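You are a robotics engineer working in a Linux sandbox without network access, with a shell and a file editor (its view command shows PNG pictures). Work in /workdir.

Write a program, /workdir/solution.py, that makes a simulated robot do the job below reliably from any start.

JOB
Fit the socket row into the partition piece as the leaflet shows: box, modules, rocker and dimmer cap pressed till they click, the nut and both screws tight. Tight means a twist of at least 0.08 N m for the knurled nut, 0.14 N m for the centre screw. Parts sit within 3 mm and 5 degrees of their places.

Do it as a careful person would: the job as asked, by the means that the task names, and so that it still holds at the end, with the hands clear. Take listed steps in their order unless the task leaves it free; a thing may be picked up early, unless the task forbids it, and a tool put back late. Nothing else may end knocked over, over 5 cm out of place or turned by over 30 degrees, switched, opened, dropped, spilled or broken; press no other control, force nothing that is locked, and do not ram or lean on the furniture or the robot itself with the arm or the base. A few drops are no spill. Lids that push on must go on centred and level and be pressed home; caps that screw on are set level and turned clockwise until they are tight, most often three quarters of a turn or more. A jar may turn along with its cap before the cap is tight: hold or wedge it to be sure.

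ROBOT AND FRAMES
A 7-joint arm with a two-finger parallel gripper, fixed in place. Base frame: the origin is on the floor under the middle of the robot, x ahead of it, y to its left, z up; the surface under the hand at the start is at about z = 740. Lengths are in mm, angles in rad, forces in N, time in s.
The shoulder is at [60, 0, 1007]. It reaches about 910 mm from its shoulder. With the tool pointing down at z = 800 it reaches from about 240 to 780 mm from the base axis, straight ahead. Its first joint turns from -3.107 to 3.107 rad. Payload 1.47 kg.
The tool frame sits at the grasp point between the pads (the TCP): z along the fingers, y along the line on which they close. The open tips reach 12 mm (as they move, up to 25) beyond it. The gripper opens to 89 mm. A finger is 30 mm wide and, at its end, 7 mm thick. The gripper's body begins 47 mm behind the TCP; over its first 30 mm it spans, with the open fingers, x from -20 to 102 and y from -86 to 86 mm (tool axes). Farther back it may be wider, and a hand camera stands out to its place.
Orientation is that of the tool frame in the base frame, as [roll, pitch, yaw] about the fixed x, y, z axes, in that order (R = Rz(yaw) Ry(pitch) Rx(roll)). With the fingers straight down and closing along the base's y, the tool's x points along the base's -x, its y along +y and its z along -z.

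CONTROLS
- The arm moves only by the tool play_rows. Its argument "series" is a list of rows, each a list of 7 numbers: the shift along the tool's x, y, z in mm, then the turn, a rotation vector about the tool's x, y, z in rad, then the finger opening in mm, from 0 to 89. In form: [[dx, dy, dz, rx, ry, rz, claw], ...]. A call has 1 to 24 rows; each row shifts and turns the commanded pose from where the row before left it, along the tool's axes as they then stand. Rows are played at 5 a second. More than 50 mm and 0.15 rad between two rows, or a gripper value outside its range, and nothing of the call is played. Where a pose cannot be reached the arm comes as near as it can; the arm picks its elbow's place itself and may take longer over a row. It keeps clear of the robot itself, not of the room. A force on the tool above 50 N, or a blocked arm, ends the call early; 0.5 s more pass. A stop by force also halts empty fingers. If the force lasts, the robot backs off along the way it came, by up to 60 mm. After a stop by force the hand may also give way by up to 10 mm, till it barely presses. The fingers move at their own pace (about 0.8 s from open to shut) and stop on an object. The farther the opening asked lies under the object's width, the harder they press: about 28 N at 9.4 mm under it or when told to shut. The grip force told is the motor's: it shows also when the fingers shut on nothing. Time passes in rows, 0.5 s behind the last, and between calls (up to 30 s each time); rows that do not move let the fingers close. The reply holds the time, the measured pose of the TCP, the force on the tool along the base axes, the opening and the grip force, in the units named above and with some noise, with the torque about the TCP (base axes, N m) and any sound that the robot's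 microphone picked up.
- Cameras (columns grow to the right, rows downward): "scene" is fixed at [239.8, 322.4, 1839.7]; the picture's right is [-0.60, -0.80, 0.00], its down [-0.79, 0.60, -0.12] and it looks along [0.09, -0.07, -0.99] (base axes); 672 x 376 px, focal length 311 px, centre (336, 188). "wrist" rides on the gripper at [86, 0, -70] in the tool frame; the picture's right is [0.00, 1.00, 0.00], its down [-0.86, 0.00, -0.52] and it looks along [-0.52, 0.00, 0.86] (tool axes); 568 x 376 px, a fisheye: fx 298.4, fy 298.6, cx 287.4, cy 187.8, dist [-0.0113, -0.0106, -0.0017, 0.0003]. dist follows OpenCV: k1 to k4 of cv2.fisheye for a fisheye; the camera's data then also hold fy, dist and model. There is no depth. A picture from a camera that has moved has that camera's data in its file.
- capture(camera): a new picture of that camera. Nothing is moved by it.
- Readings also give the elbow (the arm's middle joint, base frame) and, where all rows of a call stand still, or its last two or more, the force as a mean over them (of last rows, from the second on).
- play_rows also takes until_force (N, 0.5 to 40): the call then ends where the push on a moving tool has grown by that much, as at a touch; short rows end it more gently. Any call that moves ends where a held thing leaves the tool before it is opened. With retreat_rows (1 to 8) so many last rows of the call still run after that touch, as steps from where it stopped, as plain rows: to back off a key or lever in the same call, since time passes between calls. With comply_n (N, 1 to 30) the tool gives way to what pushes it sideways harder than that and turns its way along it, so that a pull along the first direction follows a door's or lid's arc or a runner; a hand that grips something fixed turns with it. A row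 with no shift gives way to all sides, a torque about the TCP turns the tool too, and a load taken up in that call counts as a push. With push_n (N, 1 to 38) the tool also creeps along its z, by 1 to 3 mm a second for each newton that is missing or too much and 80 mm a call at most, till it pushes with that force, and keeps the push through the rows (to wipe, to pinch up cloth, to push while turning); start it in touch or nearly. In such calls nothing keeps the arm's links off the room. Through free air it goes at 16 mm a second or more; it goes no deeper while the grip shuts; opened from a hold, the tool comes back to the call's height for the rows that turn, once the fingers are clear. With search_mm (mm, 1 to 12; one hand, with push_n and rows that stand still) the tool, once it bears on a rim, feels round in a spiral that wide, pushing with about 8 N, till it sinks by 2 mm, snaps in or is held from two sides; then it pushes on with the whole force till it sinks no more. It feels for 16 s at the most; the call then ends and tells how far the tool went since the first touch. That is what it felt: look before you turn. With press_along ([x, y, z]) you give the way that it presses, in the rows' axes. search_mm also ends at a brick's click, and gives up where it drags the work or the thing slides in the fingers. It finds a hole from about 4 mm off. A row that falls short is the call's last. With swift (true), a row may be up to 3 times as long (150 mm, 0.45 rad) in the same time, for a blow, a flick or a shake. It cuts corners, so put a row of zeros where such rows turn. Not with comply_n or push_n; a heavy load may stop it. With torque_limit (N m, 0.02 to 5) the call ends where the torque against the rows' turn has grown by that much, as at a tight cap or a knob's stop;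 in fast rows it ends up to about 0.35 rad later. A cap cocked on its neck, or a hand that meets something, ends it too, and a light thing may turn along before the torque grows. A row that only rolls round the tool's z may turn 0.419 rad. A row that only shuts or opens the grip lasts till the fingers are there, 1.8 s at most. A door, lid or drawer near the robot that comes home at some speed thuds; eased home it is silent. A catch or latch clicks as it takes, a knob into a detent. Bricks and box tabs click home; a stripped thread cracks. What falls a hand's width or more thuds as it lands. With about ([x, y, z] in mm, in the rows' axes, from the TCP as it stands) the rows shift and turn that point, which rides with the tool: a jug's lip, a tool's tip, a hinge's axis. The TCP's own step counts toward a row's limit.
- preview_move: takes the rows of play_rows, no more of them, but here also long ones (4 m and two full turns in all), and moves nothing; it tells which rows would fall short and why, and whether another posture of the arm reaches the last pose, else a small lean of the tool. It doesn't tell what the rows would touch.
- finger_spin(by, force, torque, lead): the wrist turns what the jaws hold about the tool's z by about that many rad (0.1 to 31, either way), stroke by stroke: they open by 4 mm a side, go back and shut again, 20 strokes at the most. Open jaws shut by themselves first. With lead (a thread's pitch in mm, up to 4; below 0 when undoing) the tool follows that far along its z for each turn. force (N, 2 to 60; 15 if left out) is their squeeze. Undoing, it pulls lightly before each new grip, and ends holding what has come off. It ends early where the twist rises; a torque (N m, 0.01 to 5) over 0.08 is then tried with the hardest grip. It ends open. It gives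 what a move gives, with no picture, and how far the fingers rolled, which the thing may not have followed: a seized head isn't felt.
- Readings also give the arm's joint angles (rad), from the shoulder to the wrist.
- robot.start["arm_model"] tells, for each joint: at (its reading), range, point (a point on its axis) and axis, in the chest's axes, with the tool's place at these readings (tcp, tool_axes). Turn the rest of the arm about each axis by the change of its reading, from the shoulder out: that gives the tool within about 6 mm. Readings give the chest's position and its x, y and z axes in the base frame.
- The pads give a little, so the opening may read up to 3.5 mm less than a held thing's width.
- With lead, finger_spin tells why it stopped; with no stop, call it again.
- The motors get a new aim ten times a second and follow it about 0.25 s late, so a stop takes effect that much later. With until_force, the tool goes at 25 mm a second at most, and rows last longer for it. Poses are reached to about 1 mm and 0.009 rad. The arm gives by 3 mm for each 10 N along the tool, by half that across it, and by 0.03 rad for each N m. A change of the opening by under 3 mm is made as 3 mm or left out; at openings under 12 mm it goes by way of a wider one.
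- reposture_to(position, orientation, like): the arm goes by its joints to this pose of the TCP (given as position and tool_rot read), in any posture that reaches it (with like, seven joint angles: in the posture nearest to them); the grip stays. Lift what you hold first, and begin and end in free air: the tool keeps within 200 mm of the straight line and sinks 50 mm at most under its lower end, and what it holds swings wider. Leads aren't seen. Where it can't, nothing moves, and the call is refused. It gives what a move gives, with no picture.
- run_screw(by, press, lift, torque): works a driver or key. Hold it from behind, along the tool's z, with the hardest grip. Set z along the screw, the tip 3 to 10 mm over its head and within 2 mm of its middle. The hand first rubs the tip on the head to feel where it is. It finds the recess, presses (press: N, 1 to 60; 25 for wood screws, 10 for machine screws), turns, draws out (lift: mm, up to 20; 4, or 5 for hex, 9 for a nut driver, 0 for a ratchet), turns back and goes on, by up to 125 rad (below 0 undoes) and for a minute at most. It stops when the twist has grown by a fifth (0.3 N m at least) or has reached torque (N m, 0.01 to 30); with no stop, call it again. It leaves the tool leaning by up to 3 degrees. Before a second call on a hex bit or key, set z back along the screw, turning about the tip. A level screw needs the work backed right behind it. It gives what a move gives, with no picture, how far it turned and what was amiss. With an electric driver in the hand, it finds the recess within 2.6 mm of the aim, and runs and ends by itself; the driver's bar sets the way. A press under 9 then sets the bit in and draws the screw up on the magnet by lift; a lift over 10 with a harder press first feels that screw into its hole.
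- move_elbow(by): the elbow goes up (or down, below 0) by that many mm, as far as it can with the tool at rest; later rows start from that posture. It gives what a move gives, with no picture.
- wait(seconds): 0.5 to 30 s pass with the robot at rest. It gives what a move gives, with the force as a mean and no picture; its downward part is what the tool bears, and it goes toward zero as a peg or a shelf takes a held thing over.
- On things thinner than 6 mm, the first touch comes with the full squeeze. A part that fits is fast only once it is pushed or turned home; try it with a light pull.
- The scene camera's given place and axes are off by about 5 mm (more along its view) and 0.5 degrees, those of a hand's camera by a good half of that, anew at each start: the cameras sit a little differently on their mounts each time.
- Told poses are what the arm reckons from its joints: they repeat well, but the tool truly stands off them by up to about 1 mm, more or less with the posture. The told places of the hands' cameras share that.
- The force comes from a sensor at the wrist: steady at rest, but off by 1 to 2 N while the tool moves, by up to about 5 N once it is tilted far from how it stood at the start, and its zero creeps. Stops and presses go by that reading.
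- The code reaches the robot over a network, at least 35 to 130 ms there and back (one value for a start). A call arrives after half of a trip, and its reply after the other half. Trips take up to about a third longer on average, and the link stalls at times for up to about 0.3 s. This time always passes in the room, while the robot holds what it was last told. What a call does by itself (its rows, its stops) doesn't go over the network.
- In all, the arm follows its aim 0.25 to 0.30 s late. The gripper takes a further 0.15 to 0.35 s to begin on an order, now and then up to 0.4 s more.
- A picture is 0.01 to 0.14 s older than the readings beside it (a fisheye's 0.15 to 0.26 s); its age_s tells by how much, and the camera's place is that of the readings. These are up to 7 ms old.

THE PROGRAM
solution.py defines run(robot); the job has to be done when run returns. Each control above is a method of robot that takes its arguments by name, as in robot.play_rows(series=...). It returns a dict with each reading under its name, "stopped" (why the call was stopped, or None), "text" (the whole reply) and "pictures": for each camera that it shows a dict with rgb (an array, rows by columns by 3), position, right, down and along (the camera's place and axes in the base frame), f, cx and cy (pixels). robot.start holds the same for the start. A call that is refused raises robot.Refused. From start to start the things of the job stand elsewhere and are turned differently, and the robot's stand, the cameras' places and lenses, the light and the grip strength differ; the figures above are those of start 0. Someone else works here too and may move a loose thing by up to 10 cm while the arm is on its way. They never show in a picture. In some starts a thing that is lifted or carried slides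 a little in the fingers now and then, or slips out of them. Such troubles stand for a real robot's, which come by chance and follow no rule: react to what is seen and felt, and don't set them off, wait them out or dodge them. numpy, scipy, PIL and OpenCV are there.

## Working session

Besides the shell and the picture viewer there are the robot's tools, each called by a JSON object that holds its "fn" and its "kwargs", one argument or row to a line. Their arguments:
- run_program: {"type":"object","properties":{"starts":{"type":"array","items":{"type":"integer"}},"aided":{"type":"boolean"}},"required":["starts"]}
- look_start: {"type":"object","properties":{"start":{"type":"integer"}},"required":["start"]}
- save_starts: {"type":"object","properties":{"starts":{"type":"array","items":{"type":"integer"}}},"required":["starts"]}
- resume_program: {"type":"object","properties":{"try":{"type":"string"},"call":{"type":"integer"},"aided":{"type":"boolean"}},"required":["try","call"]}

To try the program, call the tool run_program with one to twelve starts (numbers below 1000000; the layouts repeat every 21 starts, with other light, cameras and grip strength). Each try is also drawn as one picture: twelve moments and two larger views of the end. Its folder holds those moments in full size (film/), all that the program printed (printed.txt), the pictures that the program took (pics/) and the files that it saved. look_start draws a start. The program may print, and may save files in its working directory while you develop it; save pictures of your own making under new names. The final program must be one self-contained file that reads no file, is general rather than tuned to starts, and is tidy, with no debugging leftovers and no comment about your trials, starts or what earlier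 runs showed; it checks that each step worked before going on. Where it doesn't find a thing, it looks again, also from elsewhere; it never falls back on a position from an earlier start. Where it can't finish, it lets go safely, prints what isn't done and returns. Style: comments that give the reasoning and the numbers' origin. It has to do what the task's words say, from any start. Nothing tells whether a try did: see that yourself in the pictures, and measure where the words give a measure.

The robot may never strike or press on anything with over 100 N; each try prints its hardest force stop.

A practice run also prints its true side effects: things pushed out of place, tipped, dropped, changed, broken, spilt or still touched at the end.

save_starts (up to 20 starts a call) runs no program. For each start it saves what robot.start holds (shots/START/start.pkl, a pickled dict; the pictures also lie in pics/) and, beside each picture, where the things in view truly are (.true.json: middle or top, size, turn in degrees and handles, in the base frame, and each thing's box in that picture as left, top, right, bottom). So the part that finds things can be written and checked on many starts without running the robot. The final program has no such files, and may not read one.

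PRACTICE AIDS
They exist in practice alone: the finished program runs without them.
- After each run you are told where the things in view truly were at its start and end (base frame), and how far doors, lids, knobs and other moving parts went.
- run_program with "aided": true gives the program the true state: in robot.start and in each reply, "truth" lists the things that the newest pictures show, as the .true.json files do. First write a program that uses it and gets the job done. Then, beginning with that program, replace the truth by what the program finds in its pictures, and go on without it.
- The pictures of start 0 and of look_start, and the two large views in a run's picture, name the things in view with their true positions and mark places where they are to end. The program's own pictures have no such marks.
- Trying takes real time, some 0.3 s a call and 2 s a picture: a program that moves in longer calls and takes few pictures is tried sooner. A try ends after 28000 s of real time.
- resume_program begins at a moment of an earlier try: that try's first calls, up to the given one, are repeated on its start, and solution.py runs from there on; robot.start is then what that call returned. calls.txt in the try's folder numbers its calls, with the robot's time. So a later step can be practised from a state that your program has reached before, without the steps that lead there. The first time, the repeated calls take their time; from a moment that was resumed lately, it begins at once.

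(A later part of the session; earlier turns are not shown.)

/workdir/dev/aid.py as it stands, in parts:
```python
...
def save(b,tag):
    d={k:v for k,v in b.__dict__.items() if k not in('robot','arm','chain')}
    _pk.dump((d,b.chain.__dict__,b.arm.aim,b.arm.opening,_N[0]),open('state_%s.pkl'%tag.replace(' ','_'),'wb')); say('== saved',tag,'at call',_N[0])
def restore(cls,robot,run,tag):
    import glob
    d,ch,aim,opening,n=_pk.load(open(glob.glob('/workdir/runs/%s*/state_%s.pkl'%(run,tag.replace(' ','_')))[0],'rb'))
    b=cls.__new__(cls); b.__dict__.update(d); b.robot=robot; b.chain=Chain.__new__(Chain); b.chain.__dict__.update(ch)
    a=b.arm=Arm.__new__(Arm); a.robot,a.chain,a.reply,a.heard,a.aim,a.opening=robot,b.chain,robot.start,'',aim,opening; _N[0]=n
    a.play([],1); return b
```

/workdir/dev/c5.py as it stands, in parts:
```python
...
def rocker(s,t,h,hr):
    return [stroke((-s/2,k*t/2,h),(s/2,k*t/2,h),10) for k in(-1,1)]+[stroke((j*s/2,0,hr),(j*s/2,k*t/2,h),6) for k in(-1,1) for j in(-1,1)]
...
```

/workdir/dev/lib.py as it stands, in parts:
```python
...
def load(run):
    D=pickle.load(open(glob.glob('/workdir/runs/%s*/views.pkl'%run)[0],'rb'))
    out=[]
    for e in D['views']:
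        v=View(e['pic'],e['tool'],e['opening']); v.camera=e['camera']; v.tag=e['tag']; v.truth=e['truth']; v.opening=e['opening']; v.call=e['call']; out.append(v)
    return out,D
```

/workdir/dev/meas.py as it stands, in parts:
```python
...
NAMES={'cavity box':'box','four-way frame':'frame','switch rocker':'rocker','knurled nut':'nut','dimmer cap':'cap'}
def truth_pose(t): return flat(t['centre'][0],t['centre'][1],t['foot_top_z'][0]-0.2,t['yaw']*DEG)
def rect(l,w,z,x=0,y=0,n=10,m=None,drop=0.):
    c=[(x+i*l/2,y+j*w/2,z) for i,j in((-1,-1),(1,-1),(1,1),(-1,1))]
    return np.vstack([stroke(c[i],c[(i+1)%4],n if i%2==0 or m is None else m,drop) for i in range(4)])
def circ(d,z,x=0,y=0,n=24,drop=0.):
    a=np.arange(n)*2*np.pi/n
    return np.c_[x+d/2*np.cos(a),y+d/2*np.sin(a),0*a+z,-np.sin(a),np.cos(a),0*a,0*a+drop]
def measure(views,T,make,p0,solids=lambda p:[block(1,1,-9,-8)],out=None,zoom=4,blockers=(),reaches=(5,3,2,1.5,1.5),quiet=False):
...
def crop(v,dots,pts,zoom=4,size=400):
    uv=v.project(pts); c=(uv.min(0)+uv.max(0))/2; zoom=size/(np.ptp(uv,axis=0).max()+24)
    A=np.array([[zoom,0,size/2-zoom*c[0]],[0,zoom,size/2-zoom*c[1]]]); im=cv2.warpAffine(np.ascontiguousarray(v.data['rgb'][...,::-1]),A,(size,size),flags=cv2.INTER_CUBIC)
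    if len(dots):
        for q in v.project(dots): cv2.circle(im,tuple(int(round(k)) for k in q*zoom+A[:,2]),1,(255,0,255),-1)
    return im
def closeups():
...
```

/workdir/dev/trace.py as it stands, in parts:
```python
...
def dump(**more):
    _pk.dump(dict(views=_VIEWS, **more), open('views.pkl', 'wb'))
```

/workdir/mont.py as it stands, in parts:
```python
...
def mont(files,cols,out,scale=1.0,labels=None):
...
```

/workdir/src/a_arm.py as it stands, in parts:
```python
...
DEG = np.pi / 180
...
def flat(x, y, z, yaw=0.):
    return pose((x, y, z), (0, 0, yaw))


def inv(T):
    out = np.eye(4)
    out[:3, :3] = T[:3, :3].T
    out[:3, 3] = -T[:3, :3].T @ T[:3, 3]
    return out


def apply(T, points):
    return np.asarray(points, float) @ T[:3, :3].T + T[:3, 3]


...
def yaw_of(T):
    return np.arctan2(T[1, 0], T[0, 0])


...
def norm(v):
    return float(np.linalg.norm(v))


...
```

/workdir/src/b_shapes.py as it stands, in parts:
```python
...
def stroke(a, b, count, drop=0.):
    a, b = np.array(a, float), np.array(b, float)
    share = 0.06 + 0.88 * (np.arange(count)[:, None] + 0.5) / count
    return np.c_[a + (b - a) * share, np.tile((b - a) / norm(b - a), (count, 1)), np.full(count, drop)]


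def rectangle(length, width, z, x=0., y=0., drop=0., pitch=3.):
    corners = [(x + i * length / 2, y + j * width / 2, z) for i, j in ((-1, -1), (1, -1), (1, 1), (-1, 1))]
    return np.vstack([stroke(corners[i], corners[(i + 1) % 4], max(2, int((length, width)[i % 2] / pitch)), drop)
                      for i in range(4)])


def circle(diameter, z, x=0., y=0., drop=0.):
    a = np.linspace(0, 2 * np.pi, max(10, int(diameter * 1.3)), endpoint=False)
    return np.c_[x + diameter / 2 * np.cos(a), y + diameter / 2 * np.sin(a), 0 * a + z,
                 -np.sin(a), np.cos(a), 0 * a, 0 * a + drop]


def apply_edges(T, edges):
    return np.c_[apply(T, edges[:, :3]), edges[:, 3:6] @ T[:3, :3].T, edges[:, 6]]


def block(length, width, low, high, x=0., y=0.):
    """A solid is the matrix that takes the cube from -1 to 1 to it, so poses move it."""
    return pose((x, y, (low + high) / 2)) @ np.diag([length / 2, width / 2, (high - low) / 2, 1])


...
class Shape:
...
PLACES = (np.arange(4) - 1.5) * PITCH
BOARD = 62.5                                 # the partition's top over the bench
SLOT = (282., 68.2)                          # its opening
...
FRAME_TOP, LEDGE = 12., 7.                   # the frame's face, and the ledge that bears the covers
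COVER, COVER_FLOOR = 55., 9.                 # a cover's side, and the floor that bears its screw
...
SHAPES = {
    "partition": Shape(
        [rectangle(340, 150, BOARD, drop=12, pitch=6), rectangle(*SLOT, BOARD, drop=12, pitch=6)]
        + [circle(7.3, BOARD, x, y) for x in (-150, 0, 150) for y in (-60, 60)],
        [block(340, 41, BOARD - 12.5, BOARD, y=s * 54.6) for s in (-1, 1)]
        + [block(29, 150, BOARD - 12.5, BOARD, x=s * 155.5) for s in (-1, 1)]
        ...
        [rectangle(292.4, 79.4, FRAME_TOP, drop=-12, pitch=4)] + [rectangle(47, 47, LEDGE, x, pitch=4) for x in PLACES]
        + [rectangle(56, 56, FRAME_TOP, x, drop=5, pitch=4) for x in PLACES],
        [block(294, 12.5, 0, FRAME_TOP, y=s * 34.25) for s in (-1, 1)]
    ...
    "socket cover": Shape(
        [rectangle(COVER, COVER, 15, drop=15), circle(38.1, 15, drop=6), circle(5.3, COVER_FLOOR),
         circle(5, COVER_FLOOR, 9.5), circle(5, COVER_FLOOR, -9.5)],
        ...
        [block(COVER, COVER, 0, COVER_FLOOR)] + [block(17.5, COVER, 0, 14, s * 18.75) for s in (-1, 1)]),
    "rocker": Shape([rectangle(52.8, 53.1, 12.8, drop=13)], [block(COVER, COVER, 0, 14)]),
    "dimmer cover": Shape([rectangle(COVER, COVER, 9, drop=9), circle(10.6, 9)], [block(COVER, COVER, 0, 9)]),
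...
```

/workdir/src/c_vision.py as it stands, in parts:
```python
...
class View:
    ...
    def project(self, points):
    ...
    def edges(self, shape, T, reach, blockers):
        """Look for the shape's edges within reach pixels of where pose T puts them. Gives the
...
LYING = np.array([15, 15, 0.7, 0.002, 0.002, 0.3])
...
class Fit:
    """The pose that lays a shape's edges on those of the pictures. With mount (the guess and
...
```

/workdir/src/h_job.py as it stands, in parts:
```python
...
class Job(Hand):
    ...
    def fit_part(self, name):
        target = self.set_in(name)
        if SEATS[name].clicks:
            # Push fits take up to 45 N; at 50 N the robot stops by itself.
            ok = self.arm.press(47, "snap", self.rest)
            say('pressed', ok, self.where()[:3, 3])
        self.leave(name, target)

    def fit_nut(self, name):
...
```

```bash
cd /workdir; cat dev/trace.py dev/aid.py dev/t3.py dev/t6.py dev/lib.py dev/vis.py dev/meas.py build.sh tr.sh mont.py; ls runs/031_start31 | head -80
```

```text
import pickle as _pk, re as _re, os as _os
np.set_printoptions(precision=2, suppress=True, linewidth=200)
_LOG = open('trace.txt', 'w') if _os.path.basename(_os.getcwd()) not in ('dev', 'workdir', 'src') else open(_os.devnull, 'w')
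_N = [0]
_VIEWS = []
_DRAW = [True]
def say(*a):
    print(*a, file=_LOG, flush=True)
def _short(t):
    t=t.replace('the force on the tool changed by as much as was asked; the commanded pose now lies on the row\'s line, as far along as the tool got','FORCE')
    return _re.sub(r'mean force: \[.*?\]','',t)[:400]
def trace(arm, control, arguments):
    _N[0] += 1
    r = arm.reply
    extra = [l for l in r['text'].split('\n') if not _re.match(r'(time_s|position|tool_rot|contact_force|moment|width|grasp_force|joint|elbow|chest)', l)]
    opt = {k: v for k, v in arguments.items() if k not in ('series','position','like','orientation')}
    say('  #%d' % _N[0], control if control != 'play_rows' else 'rows%d' % len(arguments['series']), opt or '', 't', r['time_s'], r['position'], 'F', r['contact_force'], 'w', r['width'], r['grasp_force'], 'j3 %.2f' % r['joint angles'][2], _short(' | '.join(extra)))
_FITS = [0]
def trace_fit(fit, shape, views, seen):
    if not _DRAW[0] or len(views) > 1: return
    _FITS[0] += 1
    v = views[0]; shown, pixels, normal, found = seen[0]
    im = cv2.resize(v.data['rgb'][..., ::-1], None, fx=2, fy=2, interpolation=cv2.INTER_CUBIC)
    P = v.project(apply(fit.pose, shape.edges[shown, :3]))
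    for q, p, n, f in zip(P, pixels, normal, found):
        ok = f and abs((q - p) @ n) < 0.8
        cv2.circle(im, tuple(int(k) for k in (q + .5) * 2), 1, (0, 255, 0) if ok else (255, 0, 255), -1)
    name = [k for k, s in SHAPES.items() if s is shape]
    cv2.imwrite('fit%03d_%s.jpg' % (_FITS[0], name[0].replace(' ', '_') if name else 'x'), im)
    say('   fit', _FITS[0], name, fit.pose[:3, 3], turn_of(fit.pose) / DEG, 'share %.2f n %d miss %.2f' % (fit.share, fit.count, fit.miss))
def keep(view, tag, truth=None):
    _N[0] += 1
    _VIEWS.append(dict(pic=view.data, tool=view.tool, opening=getattr(view, 'opening', 0), camera=view.camera, tag=tag, call=_N[0], truth=truth))
    say('  #%d' % _N[0], 'capture', len(_VIEWS) - 1, tag)
def dump(**more):
    _pk.dump(dict(views=_VIEWS, **more), open('views.pkl', 'wb'))
NAMES={'cavity box':'box','four-way frame':'frame','switch rocker':'rocker','knurled nut':'nut','dimmer cap':'cap','electric cross screwdriver':'driver','socket row leaflet':'leaflet','tool block':'tool block'}
def aided_world(b):
    import sys,pickle,glob
    T0={t['name']:t['centre'] for t in b.robot.start['truth']}
    def miss(i):
        L={t['name']:t['centre'] for t in pickle.load(open('/workdir/dev/truth.pkl','rb'))[i]}
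        return np.median([norm(np.array(L[n])-T0[n]) for n in T0 if n in L])
    layout=min(range(20),key=miss); say('layout',layout)
    f=[x for x in glob.glob('/workdir/runs/0*_start%d/log.pkl'%layout) if x.split('/')[3][:3] in('009','010','011')][0]
    L=pickle.load(open(f,'rb')); x=pickle.load(open('/workdir/dev/part.pkl','rb'))[layout]
    b.at['partition']=flat(x[0],x[1],740,x[3]/100); S=[]
    for e in L['log']:
        for t in e['truth']:
            n=NAMES.get(t['name'],t['name'])
            if n=='centre screw':
                if not any(np.allclose(t['centre'],u['centre'],atol=3) for u in S): S.append(t)
            elif n in SHAPES:
                b.at[n]=flat(*t['centre'][:2],740,t['yaw']*DEG)
                if n=='leaflet': b.at[n]=b.at[n]@pose((0,-96,0))
    for n in('driver','tool block'): b.at[n]=b.at['partition']@pose((-440,100,0))
    for i,t in enumerate(S): b.at['screw %d'%(i+1)]=flat(*t['centre'][:2],740,t['yaw']*DEG+np.pi)@pose((4.5,0,0))
def save(b,tag):
    d={k:v for k,v in b.__dict__.items() if k not in('robot','arm','chain')}
    _pk.dump((d,b.chain.__dict__,b.arm.aim,b.arm.opening,_N[0]),open('state_%s.pkl'%tag.replace(' ','_'),'wb')); say('== saved',tag,'at call',_N[0])
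def restore(cls,robot,run,tag):
    import glob
    d,ch,aim,opening,n=_pk.load(open(glob.glob('/workdir/runs/%s*/state_%s.pkl'%(run,tag.replace(' ','_')))[0],'rb'))
    b=cls.__new__(cls); b.__dict__.update(d); b.robot=robot; b.chain=Chain.__new__(Chain); b.chain.__dict__.update(ch)
    a=b.arm=Arm.__new__(Arm); a.robot,a.chain,a.reply,a.heard,a.aim,a.opening=robot,b.chain,robot.start,'',aim,opening; _N[0]=n
    a.play([],1); return b
def run(robot):
  try:
    b=Job(robot); arm=b.arm; aided_world(b); b.calibrate()
    for n in ('box','power module','data module','switch module','dimmer module','frame','socket cover','data cover'): b.fit_part(n); save(b,n)
    b.stand_screw('screw 1',PLACES[1]); b.stand_screw('screw 2',PLACES[0]); save(b,'screws')
    rest(b)
  finally: dump()
def rest(b):
    b.take('driver'); home=b.at['tool block']
    b.drive_screw(PLACES[0]); b.drive_screw(PLACES[1]); b.put_driver_back(home); save(b,'driver')
    for n in ('rocker','dimmer cover'): b.fit_part(n); save(b,n)
    b.fit_nut('nut'); save(b,'nut'); b.fit_part('cap'); save(b,'cap')
def run(robot):
  try:
    b=restore(Job,robot,'028_start31','screw 1')
    for n in ('screw 1','screw 2'): del b.at[n]
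    rest(b)
  finally: dump()
import sys,glob,pickle,os
os.chdir('/workdir')
for _f in sorted(glob.glob('/workdir/src/[a-y]_*.py'))+['/workdir/dev/trace.py']: exec(compile(open(_f).read(),_f,'exec'))
_DRAW[0]=False
sys.path.insert(0,'/workdir')
from mont import mont
def load(run):
    D=pickle.load(open(glob.glob('/workdir/runs/%s*/views.pkl'%run)[0],'rb'))
    out=[]
    for e in D['views']:
        v=View(e['pic'],e['tool'],e['opening']); v.camera=e['camera']; v.tag=e['tag']; v.truth=e['truth']; v.opening=e['opening']; v.call=e['call']; out.append(v)
    return out,D
import numpy as np, cv2, pickle, glob, sys
sys.path.insert(0,'/workdir'); sys.path.insert(0,'/workdir/dev')
from base import *
def survey(s):
    f=[x for x in glob.glob('/workdir/runs/0*_start%d/log.pkl'%s) if x.split('/')[3][:3] in('009','010','011')][0]
    return pickle.load(open(f,'rb'))
def truth_of(L):
    D={};S=[]
    for e in L['log']:
        for t in e['truth']:
            if t['name']=='centre screw':
                if not any(np.allclose(t['centre'],u['centre'],atol=3) for u in S): S.append(t)
            else: D[t['name']]=t
    return D,S
class V:
    def __init__(s,pic,mount=np.zeros(6)):
        s.pic=pic; s.rgb=pic['rgb']
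        s.C0=Rot.from_matrix(np.array([pic['right'],pic['down'],pic['along']]).T).as_matrix(); s.o0=np.array(pic['position'])
        s.set(mount)
    def set(s,m):
        s.o=s.o0+s.C0@m[:3]; s.C=s.C0@rotv(m[3:6])
    def proj(s,P):
        p=s.pic; X=(np.asarray(P)-s.o)@s.C
        if 'dist' not in p: return X[...,:2]/X[...,2:]*p['f']+[p['cx'],p['cy']]
        r=np.hypot(X[...,0],X[...,1])+1e-9; t=np.arctan2(r,X[...,2]); k=p['dist']; t2=t*t
        d=t*(1+t2*(k[0]+t2*(k[1]+t2*(k[2]+t2*k[3]))))/r
        return np.stack([p['f']*d*X[...,0]+p['cx'],p['fy']*d*X[...,1]+p['cy']],-1)
    def ray(s,uv):
        p=s.pic; uv=np.asarray(uv,float); x=(uv[...,0]-p['cx'])/p['f']; y=(uv[...,1]-p['cy'])/p['fy']
        d=np.hypot(x,y)+1e-12; t=d.copy(); k=p['dist']
        for i in range(6): t2=t*t; t=d/(1+t2*(k[0]+t2*(k[1]+t2*(k[2]+t2*k[3]))))
        return np.stack([x/d*np.sin(t),y/d*np.sin(t),np.cos(t)],-1)@s.C.T
    def warp(s,P,img=None):
        uv=s.proj(P).astype(np.float32)
        return cv2.remap(s.rgb if img is None else img,uv[...,0],uv[...,1],cv2.INTER_CUBIC),uv
from scipy.optimize import least_squares
def seg(a,b,n):
    a,b=np.array(a,float),np.array(b,float); t=(np.arange(n)[:,None]+0.5)/n*0.9+0.05
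    return np.c_[a+(b-a)*t,np.tile((b-a)/np.linalg.norm(b-a),(n,1))]
def rect(l,w,z,cx=0,cy=0,n=12,m=None):
    c=[(cx+i*l/2,cy+j*w/2,z) for i,j in((-1,-1),(1,-1),(1,1),(-1,1))]
    return np.vstack([seg(c[i],c[(i+1)%4],n if i%2==0 or m is None else m) for i in range(4)])
def circ(d,z,cx=0,cy=0,n=24):
    a=np.arange(n)*2*np.pi/n
    return np.c_[cx+d/2*np.cos(a),cy+d/2*np.sin(a),np.full(n,z),-np.sin(a),np.cos(a),np.zeros(n)]
def place(E,x,y,z,yaw):
    R=rotv([0,0,yaw]); return np.c_[E[:,:3]@R.T+[x,y,z],E[:,3:]@R.T]
def find_edges(v,E,reach):
    if not hasattr(v,'f32'): v.f32=cv2.GaussianBlur(v.rgb.astype(np.float32),(0,0),0.6)
    uv=v.proj(E[:,:3]); t=v.proj(E[:,:3]+E[:,3:])-uv; t/=np.linalg.norm(t,axis=1)[:,None]+1e-9
    n=t[:,::-1]*[1,-1]; s=np.arange(-reach-1,reach+1.01,0.25); prof=0
    for k in(-1,0,1):
        q=(uv[:,None]+s[None,:,None]*n[:,None]+k*t[:,None]).astype(np.float32)
        prof=prof+cv2.remap(v.f32,q[...,0],q[...,1],cv2.INTER_CUBIC)/3
    g=np.linalg.norm(prof[:,4:]-prof[:,:-4],axis=2); s=s[2:-2]
    peak=(g[:,1:-1]>=g[:,:-2])&(g[:,1:-1]>g[:,2:])
    k=np.argmax(peak*np.minimum(g[:,1:-1],40+0.1*g[:,1:-1])*np.exp(-0.5*(s[1:-1]/reach)**2),1)+1; i=np.arange(len(k))
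    a,b,c=g[i,k-1],g[i,k],g[i,k+1]
    off=s[k]+0.25*np.clip(0.5*(a-c)/np.minimum(a-2*b+c,-1e-6),-1,1)
    h,w=v.rgb.shape[:2]
    ok=peak[i,k-1]&(b>6)&(uv[:,0]>8)&(uv[:,0]<w-8)&(uv[:,1]>8)&(uv[:,1]<h-8)&~((uv[:,1]>235)&(np.abs(np.abs(uv[:,0]-287)-160)<70))
    return uv+off[:,None]*n,n,ok
def fit(Vs,model,x0,mount=None,reaches=(8,5,3,2,1.5),prior=None):
    x=np.array(x0,float); n=len(x)
    if mount is not None: x=np.r_[x,mount]
    def setm(x):
        if mount is not None:
            for v in Vs: v.set(x[n:]*[1,1,1,.001,.001,.001])
    for reach in reaches:
        setm(x); E=model(x[:n]); F=[find_edges(v,E,reach) for v in Vs]
        def res(x):
            setm(x); E=model(x[:n])
            r=[((v.proj(E[ok,:3])-q[ok])*nn[ok]).sum(1) for v,(q,nn,ok) in zip(Vs,F)]
            return np.concatenate(r+[x[n:]/8,(x[:n]-x0)*1e-3])
        r=least_squares(res,x,loss='cauchy',f_scale=reach/5); x=r.x
    setm(x)
    return x,np.median(np.abs(r.fun)),len(r.fun)
def ortho(v,c,yaw,size,res=1.):
    u,w=np.meshgrid(np.arange(-size[0]/2,size[0]/2,res)+res/2,-(np.arange(-size[1]/2,size[1]/2,res)+res/2))
    P=np.stack([u,w,0*u],-1)@rotv([0,0,yaw]).T+c
    return v.warp(P)
from lib import *
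from scipy.optimize import least_squares
NAMES={'cavity box':'box','four-way frame':'frame','switch rocker':'rocker','knurled nut':'nut','dimmer cap':'cap'}
def truth_pose(t): return flat(t['centre'][0],t['centre'][1],t['foot_top_z'][0]-0.2,t['yaw']*DEG)
def rect(l,w,z,x=0,y=0,n=10,m=None,drop=0.):
    c=[(x+i*l/2,y+j*w/2,z) for i,j in((-1,-1),(1,-1),(1,1),(-1,1))]
    return np.vstack([stroke(c[i],c[(i+1)%4],n if i%2==0 or m is None else m,drop) for i in range(4)])
def circ(d,z,x=0,y=0,n=24,drop=0.):
    a=np.arange(n)*2*np.pi/n
    return np.c_[x+d/2*np.cos(a),y+d/2*np.sin(a),0*a+z,-np.sin(a),np.cos(a),0*a,0*a+drop]
def measure(views,T,make,p0,solids=lambda p:[block(1,1,-9,-8)],out=None,zoom=4,blockers=(),reaches=(5,3,2,1.5,1.5),quiet=False):
    keys=list(p0); x=np.r_[0,0,0,[p0[k] for k in keys]].astype(float); x0=x.copy()
    P=lambda x:dict(zip(keys,x[3:])); Tx=lambda x:T@flat(x[0],x[1],0,x[2]/50)
    for reach in reaches:
        sh=Shape(make(**P(x)),solids(P(x))); seen=[v.edges(sh,Tx(x),reach,blockers) for v in views]
        def res(x):
            pts=apply(Tx(x),np.vstack(make(**P(x)))[:,:3])
            return np.concatenate([((v.project(pts[s][f])-px[f])*n[f]).sum(1) for v,(s,px,n,f) in zip(views,seen)]+[(x-x0)*0.03])
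        r=least_squares(res,x,loss='cauchy',f_scale=reach/5); x=r.x
    if not quiet: print({k:round(float(v),2) for k,v in P(x).items()},'miss %.2f'%np.median(np.abs(r.fun)),len(r.fun),Tx(x)[:3,3],'%.1f'%(yaw_of(Tx(x))/DEG))
    if out is not None:
        pts=apply(Tx(x),np.vstack(make(**P(x)))[:,:3])
        for v,(s,px,n,f) in zip(views,seen):
            out.append(crop(v,pts[s],pts,zoom))
    return Tx(x),P(x)
def crop(v,dots,pts,zoom=4,size=400):
    uv=v.project(pts); c=(uv.min(0)+uv.max(0))/2; zoom=size/(np.ptp(uv,axis=0).max()+24)
    A=np.array([[zoom,0,size/2-zoom*c[0]],[0,zoom,size/2-zoom*c[1]]]); im=cv2.warpAffine(np.ascontiguousarray(v.data['rgb'][...,::-1]),A,(size,size),flags=cv2.INTER_CUBIC)
    if len(dots):
        for q in v.project(dots): cv2.circle(im,tuple(int(round(k)) for k in q*zoom+A[:,2]),1,(255,0,255),-1)
    return im
def closeups():
    L=pickle.load(open('runs/012_start10/log.pkl','rb')); log=L['log'] if isinstance(L,dict) else L
    M=pickle.load(open('dev/mount10.pkl','rb')); G={}; TR={}
    for e in log:
        Tt=np.eye(4); Tt[:3,:3]=e['R']; Tt[:3,3]=e['p']
        G.setdefault(e['tag'],[]).append(View(e['pic'],Tt,e['width']).mounted(M))
        for t in e['truth'] or []: TR[t['name']]=t
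    return G,TR
#!/bin/bash
# build.sh main.py : development build with tracing
cd /workdir; cat src/[a-y]_*.py dev/trace.py dev/aid.py "$@" > solution.py
#!/bin/bash
cut -c1-${2:-170} /workdir/runs/$1*/trace.txt | grep -E '^[^ ]|heard|stopped in row [0-9]+: [^Fi]|finger_spin' | sed 's/j3 [-0-9.]*//'
import sys,cv2,numpy as np
def mont(files,cols,out,scale=1.0,labels=None):
    ims=[cv2.imread(f) if isinstance(f,str) else f for f in files]
    ims=[cv2.resize(i,None,fx=scale,fy=scale,interpolation=cv2.INTER_CUBIC if scale>1 else cv2.INTER_AREA) for i in ims]
    h=max(i.shape[0] for i in ims);w=max(i.shape[1] for i in ims)
    rows=(len(ims)+cols-1)//cols
    M=np.zeros((rows*h,cols*w,3),np.uint8)
    for k,i in enumerate(ims):
        M[k//cols*h:k//cols*h+i.shape[0],k%cols*w:k%cols*w+i.shape[1]]=i
        if labels: cv2.putText(M,str(labels[k]),(k%cols*w+4,k//cols*h+16),0,0.55,(0,255,255),2)
    cv2.imwrite(out,M)
if __name__=='__main__':
    mont(sys.argv[4:],int(sys.argv[2]),sys.argv[1],float(sys.argv[3]),[f.split('/')[-1][:3] for f in sys.argv[4:]])
calls.txt
film
film.png
fit001_driver.jpg
fit002_driver.jpg
fit003_driver.jpg
fit004_partition.jpg
fit005_driver.jpg
fit006_partition.jpg
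fit007_driver.jpg
fit008_rocker.jpg
pics
printed.txt
solution.py
state_driver.pkl
trace.txt
views.pkl
```

View /workdir/runs/031_start31/fit008_rocker.jpg

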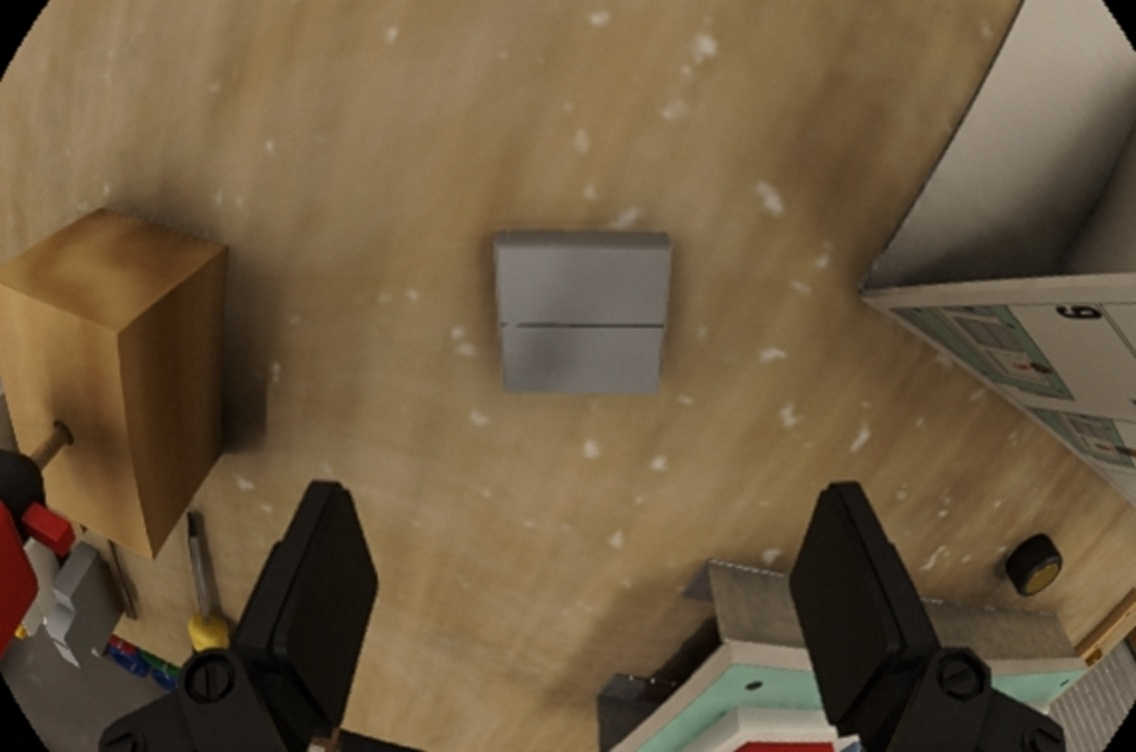

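```bash
cd /workdir; tail -5 runs/031_start31/trace.txt; python3 -c "
import sys; sys.path.insert(0,'dev')
from meas import *
G,TR=closeups()
print({k:len(v) for k,v in G.items()})
print(TR['switch rocker'])
ims=[]
for k in G:
    if 'rocker' in str(k):
        for v in G[k]:
            T=truth_pose(TR['switch rocker']); pts=apply(T,rectangle(70,70,7)[:,:3]); ims.append(crop(v,[],pts,size=400))
mont(ims,4,'v/rocker.png')
"
```

```text
  #510 reposture_to  t 920.5 [446.3, 102.8, 1119.9] F [0.3, 0.3, 0.2] w 88.3 0.1 j3 0.01 
  #511 reposture_to  t 922.4 [666.4, 162.0, 859.2] F [0.3, 0.4, -0.1] w 88.3 0.1 j3 0.02 
  #512 rows1  t 923.2 [666.3, 161.9, 859.0] F [0.2, 0.0, 0.3] w 88.3 0.0 j3 0.02 
  #513 capture 5 None
   fit 8 ['rocker'] [666. 162. 740.] [  0.   0. 110.] share 0.00 n 0 miss 9.00
{'socket cover': 3, 'dimmer cover': 3, 'data cover': 3, 'switch rocker': 3, 'dimmer module': 3, 'knurled nut': 3, 'cavity box': 3, 'power module': 3, 'four-way frame': 3, 'holder': 3, 'driver': 3}
{'name': 'switch rocker', 'centre': [666.0, 162.0, 747.0], 'size': [55.0, 55.0, 14.0], 'yaw': 110.0, 'tilt': 0, 'foot_top_z': [740.0, 754.0]}
```

```bash
cd /workdir; cat > dev/m6.py <<'E'
from meas import *
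G,TR=closeups()
out=[]
T=truth_pose(TR['switch rocker'])
V=G['switch rocker']
measure(V,T,lambda l,w,z,z2:[rect(l,w,z,drop=14),stroke((-25,0,z2),(25,0,z2),10)],dict(l=55,w=55,z=14,z2=14),out=out)
measure(V,T,lambda l,w:[rect(l,w,0)],dict(l=55,w=55),solids=lambda p:[block(p['l'],p['w'],0,14)],out=out)
mont(out,3,'v/rocker.png')
E
cd dev; python3 m6.py
```

```text
{'l': 54.43, 'w': 49.92, 'z': 13.08, 'z2': -0.51} miss 0.17 118 [663.93 160.4  739.8 ] 110.0
{'l': 55.28, 'w': 55.01} miss 0.24 21 [665.85 162.54 739.8 ] 105.4
```

View /workdir/v/rocker.png

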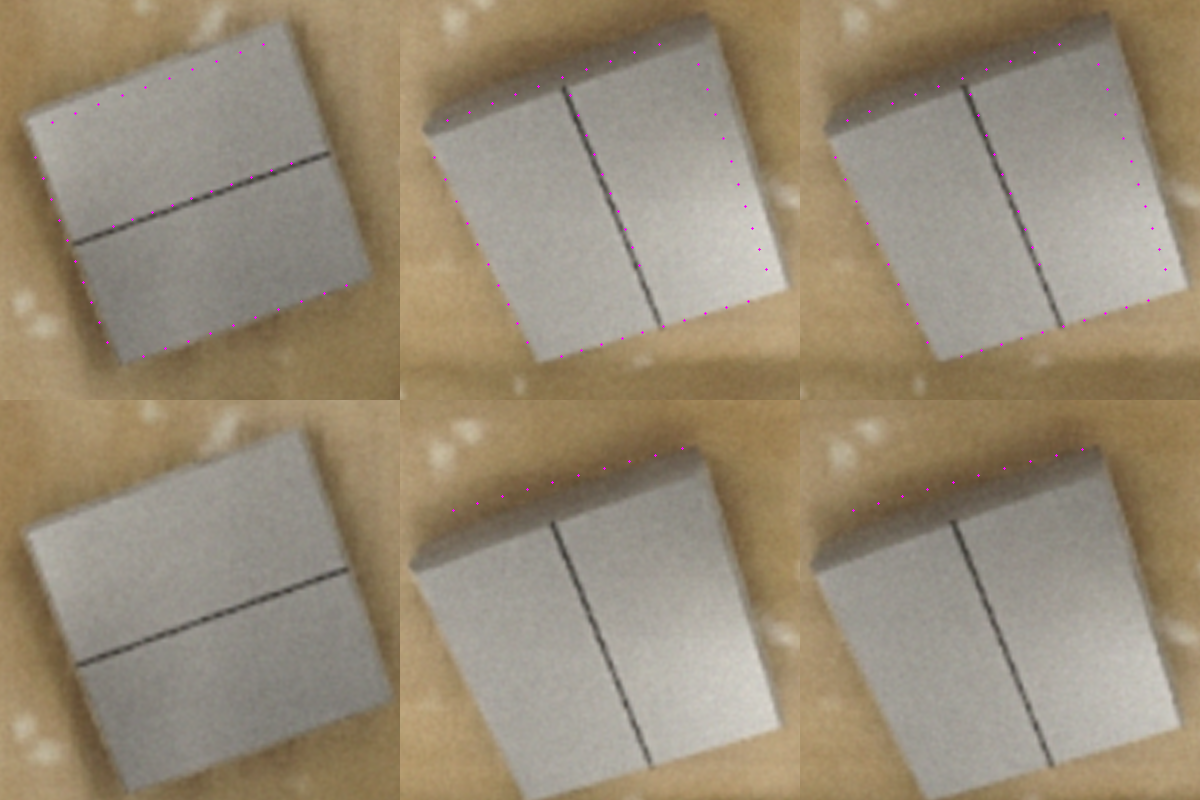

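```bash
cd /workdir; cat > dev/m6.py <<'E'
from meas import *
G,TR=closeups()
out=[]
T=truth_pose(TR['switch rocker'])
V=G['switch rocker']
measure(V,T,lambda l,w,z:[rect(l,w,z,drop=14)],dict(l=54,w=54,z=14),out=out,reaches=(6,4,3,2,1.5))
measure(V,T,lambda l,w,z,g:[rect(l,w,z,drop=14),rect(l-6,g,z,m=0)],dict(l=54,w=54,z=14,g=1.2),out=out,reaches=(4,3,2,1.5))
T=truth_pose(TR['dimmer cover']); V=G['dimmer cover'];print(TR['dimmer cover'],TR['knurled nut'])
measure(V,T,lambda l,w,z,d:[rect(l,w,z,drop=9),circ(d,z)],dict(l=54,w=54,z=9,d=11),out=out,reaches=(6,4,3,2,1.5))
T=truth_pose(TR['knurled nut']); V=G['knurled nut']
measure(V,T,lambda D,z,d:[circ(D,z,drop=9),circ(d,z)],dict(D=21,z=9,d=11),out=out,reaches=(4,3,2,1.5))
mont(out,3,'v/rocker.png',0.8)
E
cd dev; python3 m6.py
```

```text
{'l': 51.17, 'w': 39.13, 'z': 16.73} miss 0.18 88 [659.9  159.77 739.8 ] 110.1
{'l': 54.31, 'w': 52.95, 'z': 13.08, 'g': 1.07} miss 0.23 159 [665.49 160.97 739.8 ] 110.0
{'name': 'dimmer cover', 'centre': [418.0, 247.0, 744.0], 'size': [55.0, 55.0, 9.0], 'yaw': -87.0, 'tilt': 0, 'foot_top_z': [740.0, 749.0]} {'name': 'knurled nut', 'centre': [509.0, -477.0, 744.0], 'size': [21.0, 21.0, 9.0], 'yaw': 117.0, 'tilt': 0, 'foot_top_z': [740.0, 749.0]}
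{'l': 54.84, 'w': 55.99, 'z': 9.33, 'd': 10.4} miss 0.19 137 [416.98 246.23 739.8 ] -87.6
{'D': 21.13, 'z': 9.7, 'd': 12.13} miss 0.19 126 [ 509.08 -477.96  739.8 ] 117.0
```

View /workdir/v/rocker.png

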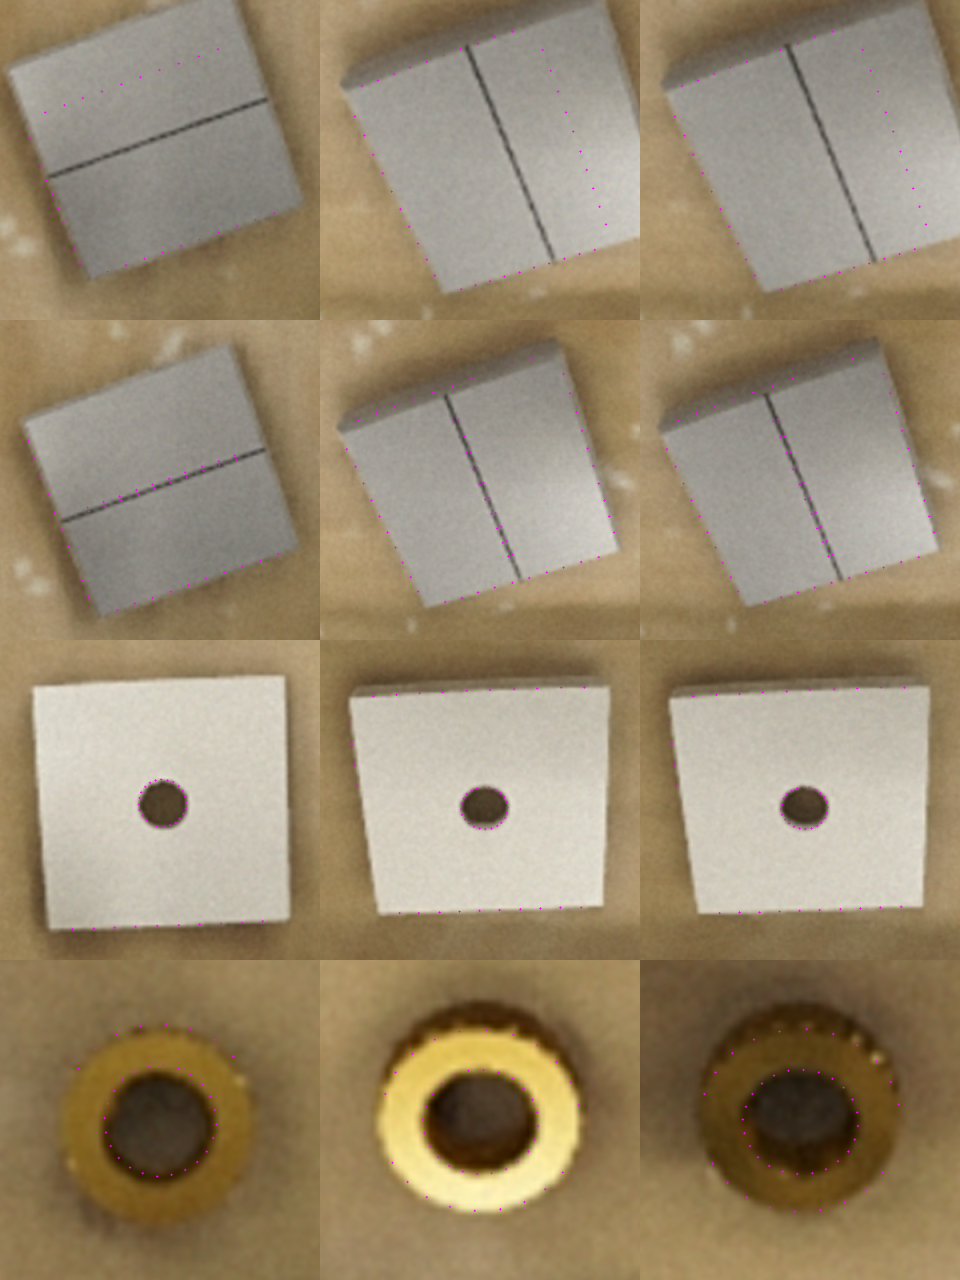

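```bash
cd /workdir; python3 - <<'E'
s=open('src/b_shapes.py').read()
s=s.replace('''Shape([rectangle(52.8, 53.1, 12.8, drop=13)], [block(COVER, COVER, 0, 14)]),''','''Shape([rectangle(54, 54, 13.5, drop=13)] + [stroke((-26, y, 13.5), (26, y, 13.5), 14) for y in (-0.6, 0.6)],
                    [block(54, 54, 0, 13.5)]),''')
open('src/b_shapes.py','w').write(s)
E
cat > dev/t6.py <<'E'
def run(robot):
  try:
    b=restore(Job,robot,'031_start31','driver')
    for n in ('rocker','dimmer cover'): b.fit_part(n); save(b,n)
    b.fit_nut('nut'); save(b,'nut'); b.fit_part('cap'); save(b,'cap')
  finally: dump()
E
./build.sh dev/t3.py dev/t6.py; tail -8 runs/031_start31/calls.txt
```

```text
506 912.8 s play_rows
507 914.4 s play_rows
508 915.7 s play_rows
509 917.5 s play_rows
510 920.5 s reposture_to
511 922.4 s reposture_to
512 923.2 s play_rows
513 923.3 s capture
```

{"fn": "resume_program", "kwargs": {
  "try": "031_start31",
  "call": 508
}}

```text
start 31: the program crashed; ended at 927 s after 10 calls; force stops 0; side effects: none; picture: runs/032_start31/film.png
truly, at the start (base frame, mm): four-way frame middle [453.0, 127.0, 746.0], turned -2.0 degrees; socket cover middle [322.0, 221.0, 747.0], turned 102.0 degrees; data cover middle [551.0, 238.0, 747.0], turned -102.0 degrees; dimmer cover middle [418.0, 247.0, 744.0], turned -87.0 degrees; cavity box middle [355.0, -136.0, 765.0], turned -87.0 degrees; power module middle [395.0, -350.0, 759.0], turned 32.0 degrees; data module middle [317.0, -460.0, 759.0], turned -98.0 degrees; switch module middle [425.0, -489.0, 759.0], turned -104.0 degrees; dimmer module middle [662.0, -453.0, 770.0], turned -43.0 degrees; switch rocker middle [666.0, 162.0, 747.0], turned 110.0 degrees; knurled nut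 middle [509.0, -477.0, 744.0], turned 117.0 degrees; dimmer cap middle [617.0, -158.0, 751.0], turned 140.0 degrees; centre screw middle [272.0, -234.0, 744.0], turned 106.0 degrees; centre screw middle [511.0, -360.0, 744.0], turned -137.0 degrees; socket row leaflet middle [785.0, -146.0, 873.0], turned -95.0 degrees
truly, at the end (base frame, mm): four-way frame middle [495.0, -110.0, 809.0], turned 90.0 degrees; socket cover middle [495.0, -3.0, 817.0], turned 90.0 degrees; data cover middle [495.0, -74.0, 817.0], turned -90.0 degrees; dimmer cover middle [418.0, 247.0, 744.0], turned -87.0 degrees; switch module middle [495.0, -146.0, 797.0], turned -90.0 degrees; dimmer module middle [495.0, -217.0, 808.0], turned -90.0 degrees; switch rocker middle [666.0, 162.0, 747.0], turned 110.0 degrees; knurled nut middle [509.0, -477.0, 744.0], turned 117.0 degrees; dimmer cap middle [617.0, -158.0, 751.0], turned 140.0 degrees; centre screw middle [495.0, -4.0, 816.0], turned 90.0 degrees; way bar (green end pushed in: it drives in; red: o middle [596.0, 323.0, 848.0], slid to 5.0 (shut -5.0, open 5.0); electric cross screwdriver middle [596.0, 328.0, 899.0], turned 1.0 degrees; electric cross screwdriver shaft middle [595.0, 328.0, 795.0], turned to -2902.8 degrees (shut 0.0, open 360.0); tool block middle [595.0, 329.0, 775.0], turned 0.0 degrees; socket row leaflet middle [785.0, -146.0, 873.0], turned -95.0 degrees; cross screwdriver middle [393.0, 312.0, 755.0], turned 1.0 degrees
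truly, parts that move: way bar (green end pushed in: it drives in; red: o slides from -5 (shut) to 5 (open) mm: 5 at the start, 5 to 5 on the way, 5 at the end; electric cross screwdriver shaft turns from 0 (shut) to 360 (open) degrees: -2902.8 at the start, -2902.8 to -2902.8 on the way, -2902.8 at the end
Traceback (most recent call last):
  File "solution.py", line 1171, in run
    for n in ('rocker','dimmer cover'): b.fit_part(n); save(b,n)
                                        ~~~~~~~~~~^^^
  File "solution.py", line 1003, in fit_part
    target = self.set_in(name)
  File "solution.py", line 981, in set_in
    self.fetch(name)
    ~~~~~~~~~~^^^^^^
  File "solution.py", line 893, in fetch
    if self.take(name):
       ~~~~~~~~~^^^^^^
  File "solution.py", line 814, in take
    self.find_again(name)
    ~~~~~~~~~~~~~~~^^^^^^
  File "solution.py", line 899, in find_again
    raise Trouble(f"the {name} is not found")
<run_path>.Trouble: the rocker is not found
```

```bash
cd /workdir; tail -4 runs/032_start31/trace.txt; ls runs/032_start31/
```

```text
  #516 reposture_to  t 926.4 [670.5, 148.2, 858.5] F [0.0, 0.5, 0.3] w 88.3 0.0 j3 0.00 
  #517 rows1  t 927.3 [670.5, 148.0, 858.5] F [0.0, 0.4, 0.4] w 88.3 0.0 j3 0.00 
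  #518 capture 1 None
   fit 2 ['rocker'] [670.59 147.09 738.52] [ -0.04  -0.05 109.52] share 0.53 n 64 miss 0.45
calls.txt
film
film.png
fit001_rocker.jpg
fit002_rocker.jpg
pics
printed.txt
solution.py
trace.txt
views.pkl
```

View /workdir/runs/032_start31/fit001_rocker.jpg

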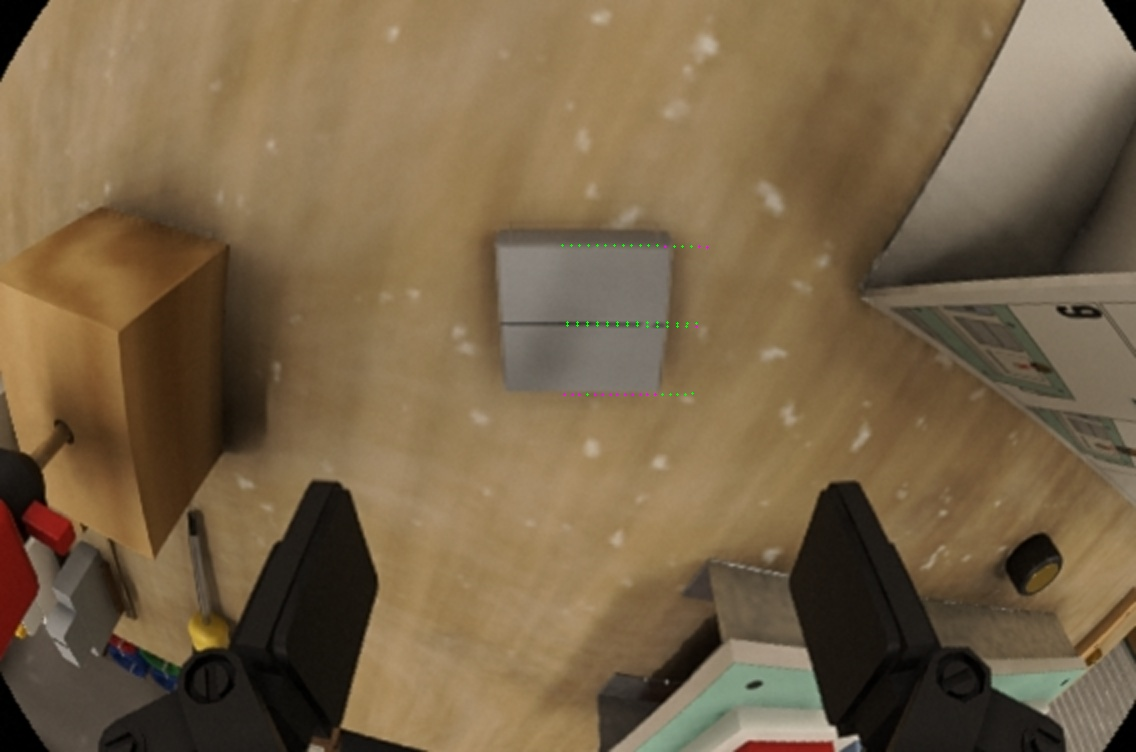

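```bash
cd /workdir/dev; python3 -c "
from lib import *
V,D=load('032'); v=V[0]
T=flat(666,162,739.8,110*DEG); shape=SHAPES['rocker']
points = apply(T, shape.edges[:, :3]); pixels = v.project(points)
along = v.project(points + shape.edges[:, 3:6] @ T[:3, :3].T) - pixels
along /= np.linalg.norm(along, axis=1)[:, None] + 1e-9
normal = along[:, ::-1] * [1, -1]
drop = shape.edges[:, 6]
side = ((v.project(points - np.abs(drop[:, None]) * T[:3, 2]) - pixels) * normal).sum(1)
for i in (9,27,45,63): print(pixels[i],normal[i],side[i])
"
```

```text
[291.23 121.68] [-0.01  1.  ] -6.35230112231343
[251.44 163.13] [ 1.   -0.06] 2.6327298294610775
[294.41 196.53] [ 0. -1.] 9.733251688924625
[334.56 159.99] [-1.   -0.08] 3.1954707449075594
```

```bash
cd /workdir; python3 - <<'E'
s=open('src/b_shapes.py').read()
s=s.replace('''def apply_edges(T, edges):''','''def hole(edges):
    """Outlines run with the material on their left, so a hole's runs the other way round."""
    return edges * (1, 1, 1, -1, -1, -1, 1)


def apply_edges(T, edges):''')
s=s.replace("rectangle(*SLOT, BOARD, drop=12, pitch=6)","hole(rectangle(*SLOT, BOARD, drop=12, pitch=6))")
s=s.replace("[rectangle(56, 56, FRAME_TOP, x, drop=5, pitch=4) for x in PLACES]","[hole(rectangle(56, 56, FRAME_TOP, x, drop=5, pitch=4)) for x in PLACES]")
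s=s.replace("circle(38.1, 15, drop=6)","hole(circle(38.1, 15, drop=6))")
open('src/b_shapes.py','w').write(s)
s=open('src/c_vision.py').read()
s=s.replace("normal = along[:, ::-1] * [1, -1]","normal = along[:, ::-1] * [-1, 1]")
open('src/c_vision.py','w').write(s)
E
ls runs/*/views.pkl; cat > dev/c15.py <<'E'
from meas import *
G,TR=closeups()
out=[]
for n,V in G.items():
    k=NAMES.get(n,n)
    if k not in SHAPES or n not in TR: continue
    T=truth_pose(TR[n])
    for v in V:
        f=Fit(SHAPES[k],T,[v],LYING,8.); d=inv(T)@f.pose
        print(k,d[:3,3],'%.1f'%(yaw_of(d)/DEG),'share %.2f n %d miss %.2f'%(f.share,f.count,f.miss))
        s=v.edges(SHAPES[k],f.pose,1.5,())[0]; P=apply(f.pose,SHAPES[k].edges[:,:3]); out.append(crop(v,P[s],P,size=300))
mont(out,6,'v/close.png',0.9)
E
cd dev; python3 c15.py
```

```text
runs/015_start10/views.pkl
runs/016_start10/views.pkl
runs/017_start10/views.pkl
runs/018_start10/views.pkl
runs/019_start10/views.pkl
runs/020_start10/views.pkl
runs/021_start31/views.pkl
runs/021_start52/views.pkl
runs/022_start31/views.pkl
runs/022_start52/views.pkl
runs/022_start73/views.pkl
runs/023_start31/views.pkl
runs/024_start31/views.pkl
runs/025_start31/views.pkl
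runs/026_start31/views.pkl
runs/027_start31/views.pkl
runs/028_start31/views.pkl
runs/029_start31/views.pkl
runs/030_start31/views.pkl
runs/031_start31/views.pkl
runs/032_start31/views.pkl
socket cover [-0.64  1.69 -0.08] -0.3 share 1.00 n 117 miss 0.13
socket cover [-0.75  1.22  0.  ] -0.3 share 0.96 n 141 miss 0.18
socket cover [-0.94  1.15 -0.3 ] -0.3 share 1.00 n 141 miss 0.17
dimmer cover [ 0.9  -1.6   0.27] -0.5 share 1.00 n 85 miss 0.15
dimmer cover [ 0.92 -1.04 -0.07] -0.6 share 0.99 n 85 miss 0.16
dimmer cover [ 0.88 -1.08  0.03] -0.6 share 0.99 n 85 miss 0.16
data cover [ 1.2  -0.72  0.26] 0.1 share 0.98 n 129 miss 0.18
data cover [ 1.37 -0.26 -0.39] 0.0 share 0.98 n 129 miss 0.14
data cover [ 1.39 -0.07 -0.19] 0.0 share 0.98 n 129 miss 0.14
rocker [-1.01  1.23  0.27] 0.0 share 0.77 n 100 miss 0.29
rocker [-2.93  1.12 -2.2 ] 0.1 share 0.76 n 100 miss 0.24
rocker [-2.71  0.84 -1.52] -0.0 share 0.65 n 100 miss 0.23
dimmer module [ 0.57 -1.92 -0.87] 0.2 share 0.95 n 166 miss 0.12
dimmer module [ 1.03 -1.4   0.21] 0.2 share 0.92 n 166 miss 0.18
dimmer module [ 0.66 -1.23 -0.16] 0.2 share 0.94 n 166 miss 0.23
nut [-0.22  1.15  0.01] 2.4 share 0.94 n 36 miss 0.21
nut [-0.63  0.15 -0.01] 1.1 share 1.00 n 38 miss 0.20
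nut [-1.18  0.58  0.02] 2.8 share 0.89 n 37 miss 0.32
box [ 1.6  -0.43  0.04] -0.5 share 0.98 n 394 miss 0.20
box [ 0.95 -0.73  0.17] -0.6 share 0.99 n 314 miss 0.20
box [ 1.84 -0.54  0.43] -0.5 share 0.98 n 316 miss 0.17
power module [-1.29 -0.58 -0.02] -0.1 share 0.93 n 194 miss 0.16
power module [-0.87 -0.88  0.01] -0.0 share 0.99 n 192 miss 0.18
power module [-0.61 -0.99  0.03] -0.1 share 0.97 n 192 miss 0.19
frame [-0.94 -1.28 -0.05] -0.1 share 0.95 n 352 miss 0.22
frame [-0.29 -1.1  -0.26] -0.1 share 0.95 n 488 miss 0.17
frame [ 0.   -1.46  0.01] -0.1 share 0.96 n 483 miss 0.18
```

```bash
cd /workdir; cat > dev/m6.py <<'E'
from meas import *
G,TR=closeups()
out=[]
T=truth_pose(TR['switch rocker'])
V=G['switch rocker']
measure(V,T,lambda l,w,z:[rect(l,w,z,drop=14)],dict(l=54,w=54,z=14),out=out,reaches=(4,3,2,1.5))
measure(V,T,lambda l,w,z,g,z2:[rect(l,w,z,drop=14),rect(l-6,g,z2,m=0)],dict(l=54,w=54,z=13,g=1.2,z2=13),out=out,reaches=(3,2,1.5))
mont(out,3,'v/rocker.png',1)
E
cd dev; python3 m6.py
```

```text
{'l': 54.45, 'w': 53.08, 'z': 12.81} miss 0.19 120 [665.38 160.79 739.8 ] 110.0
{'l': 54.49, 'w': 53.09, 'z': 12.74, 'g': 0.0, 'z2': 8.09} miss 0.20 181 [665.37 160.78 739.8 ] 110.0
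```

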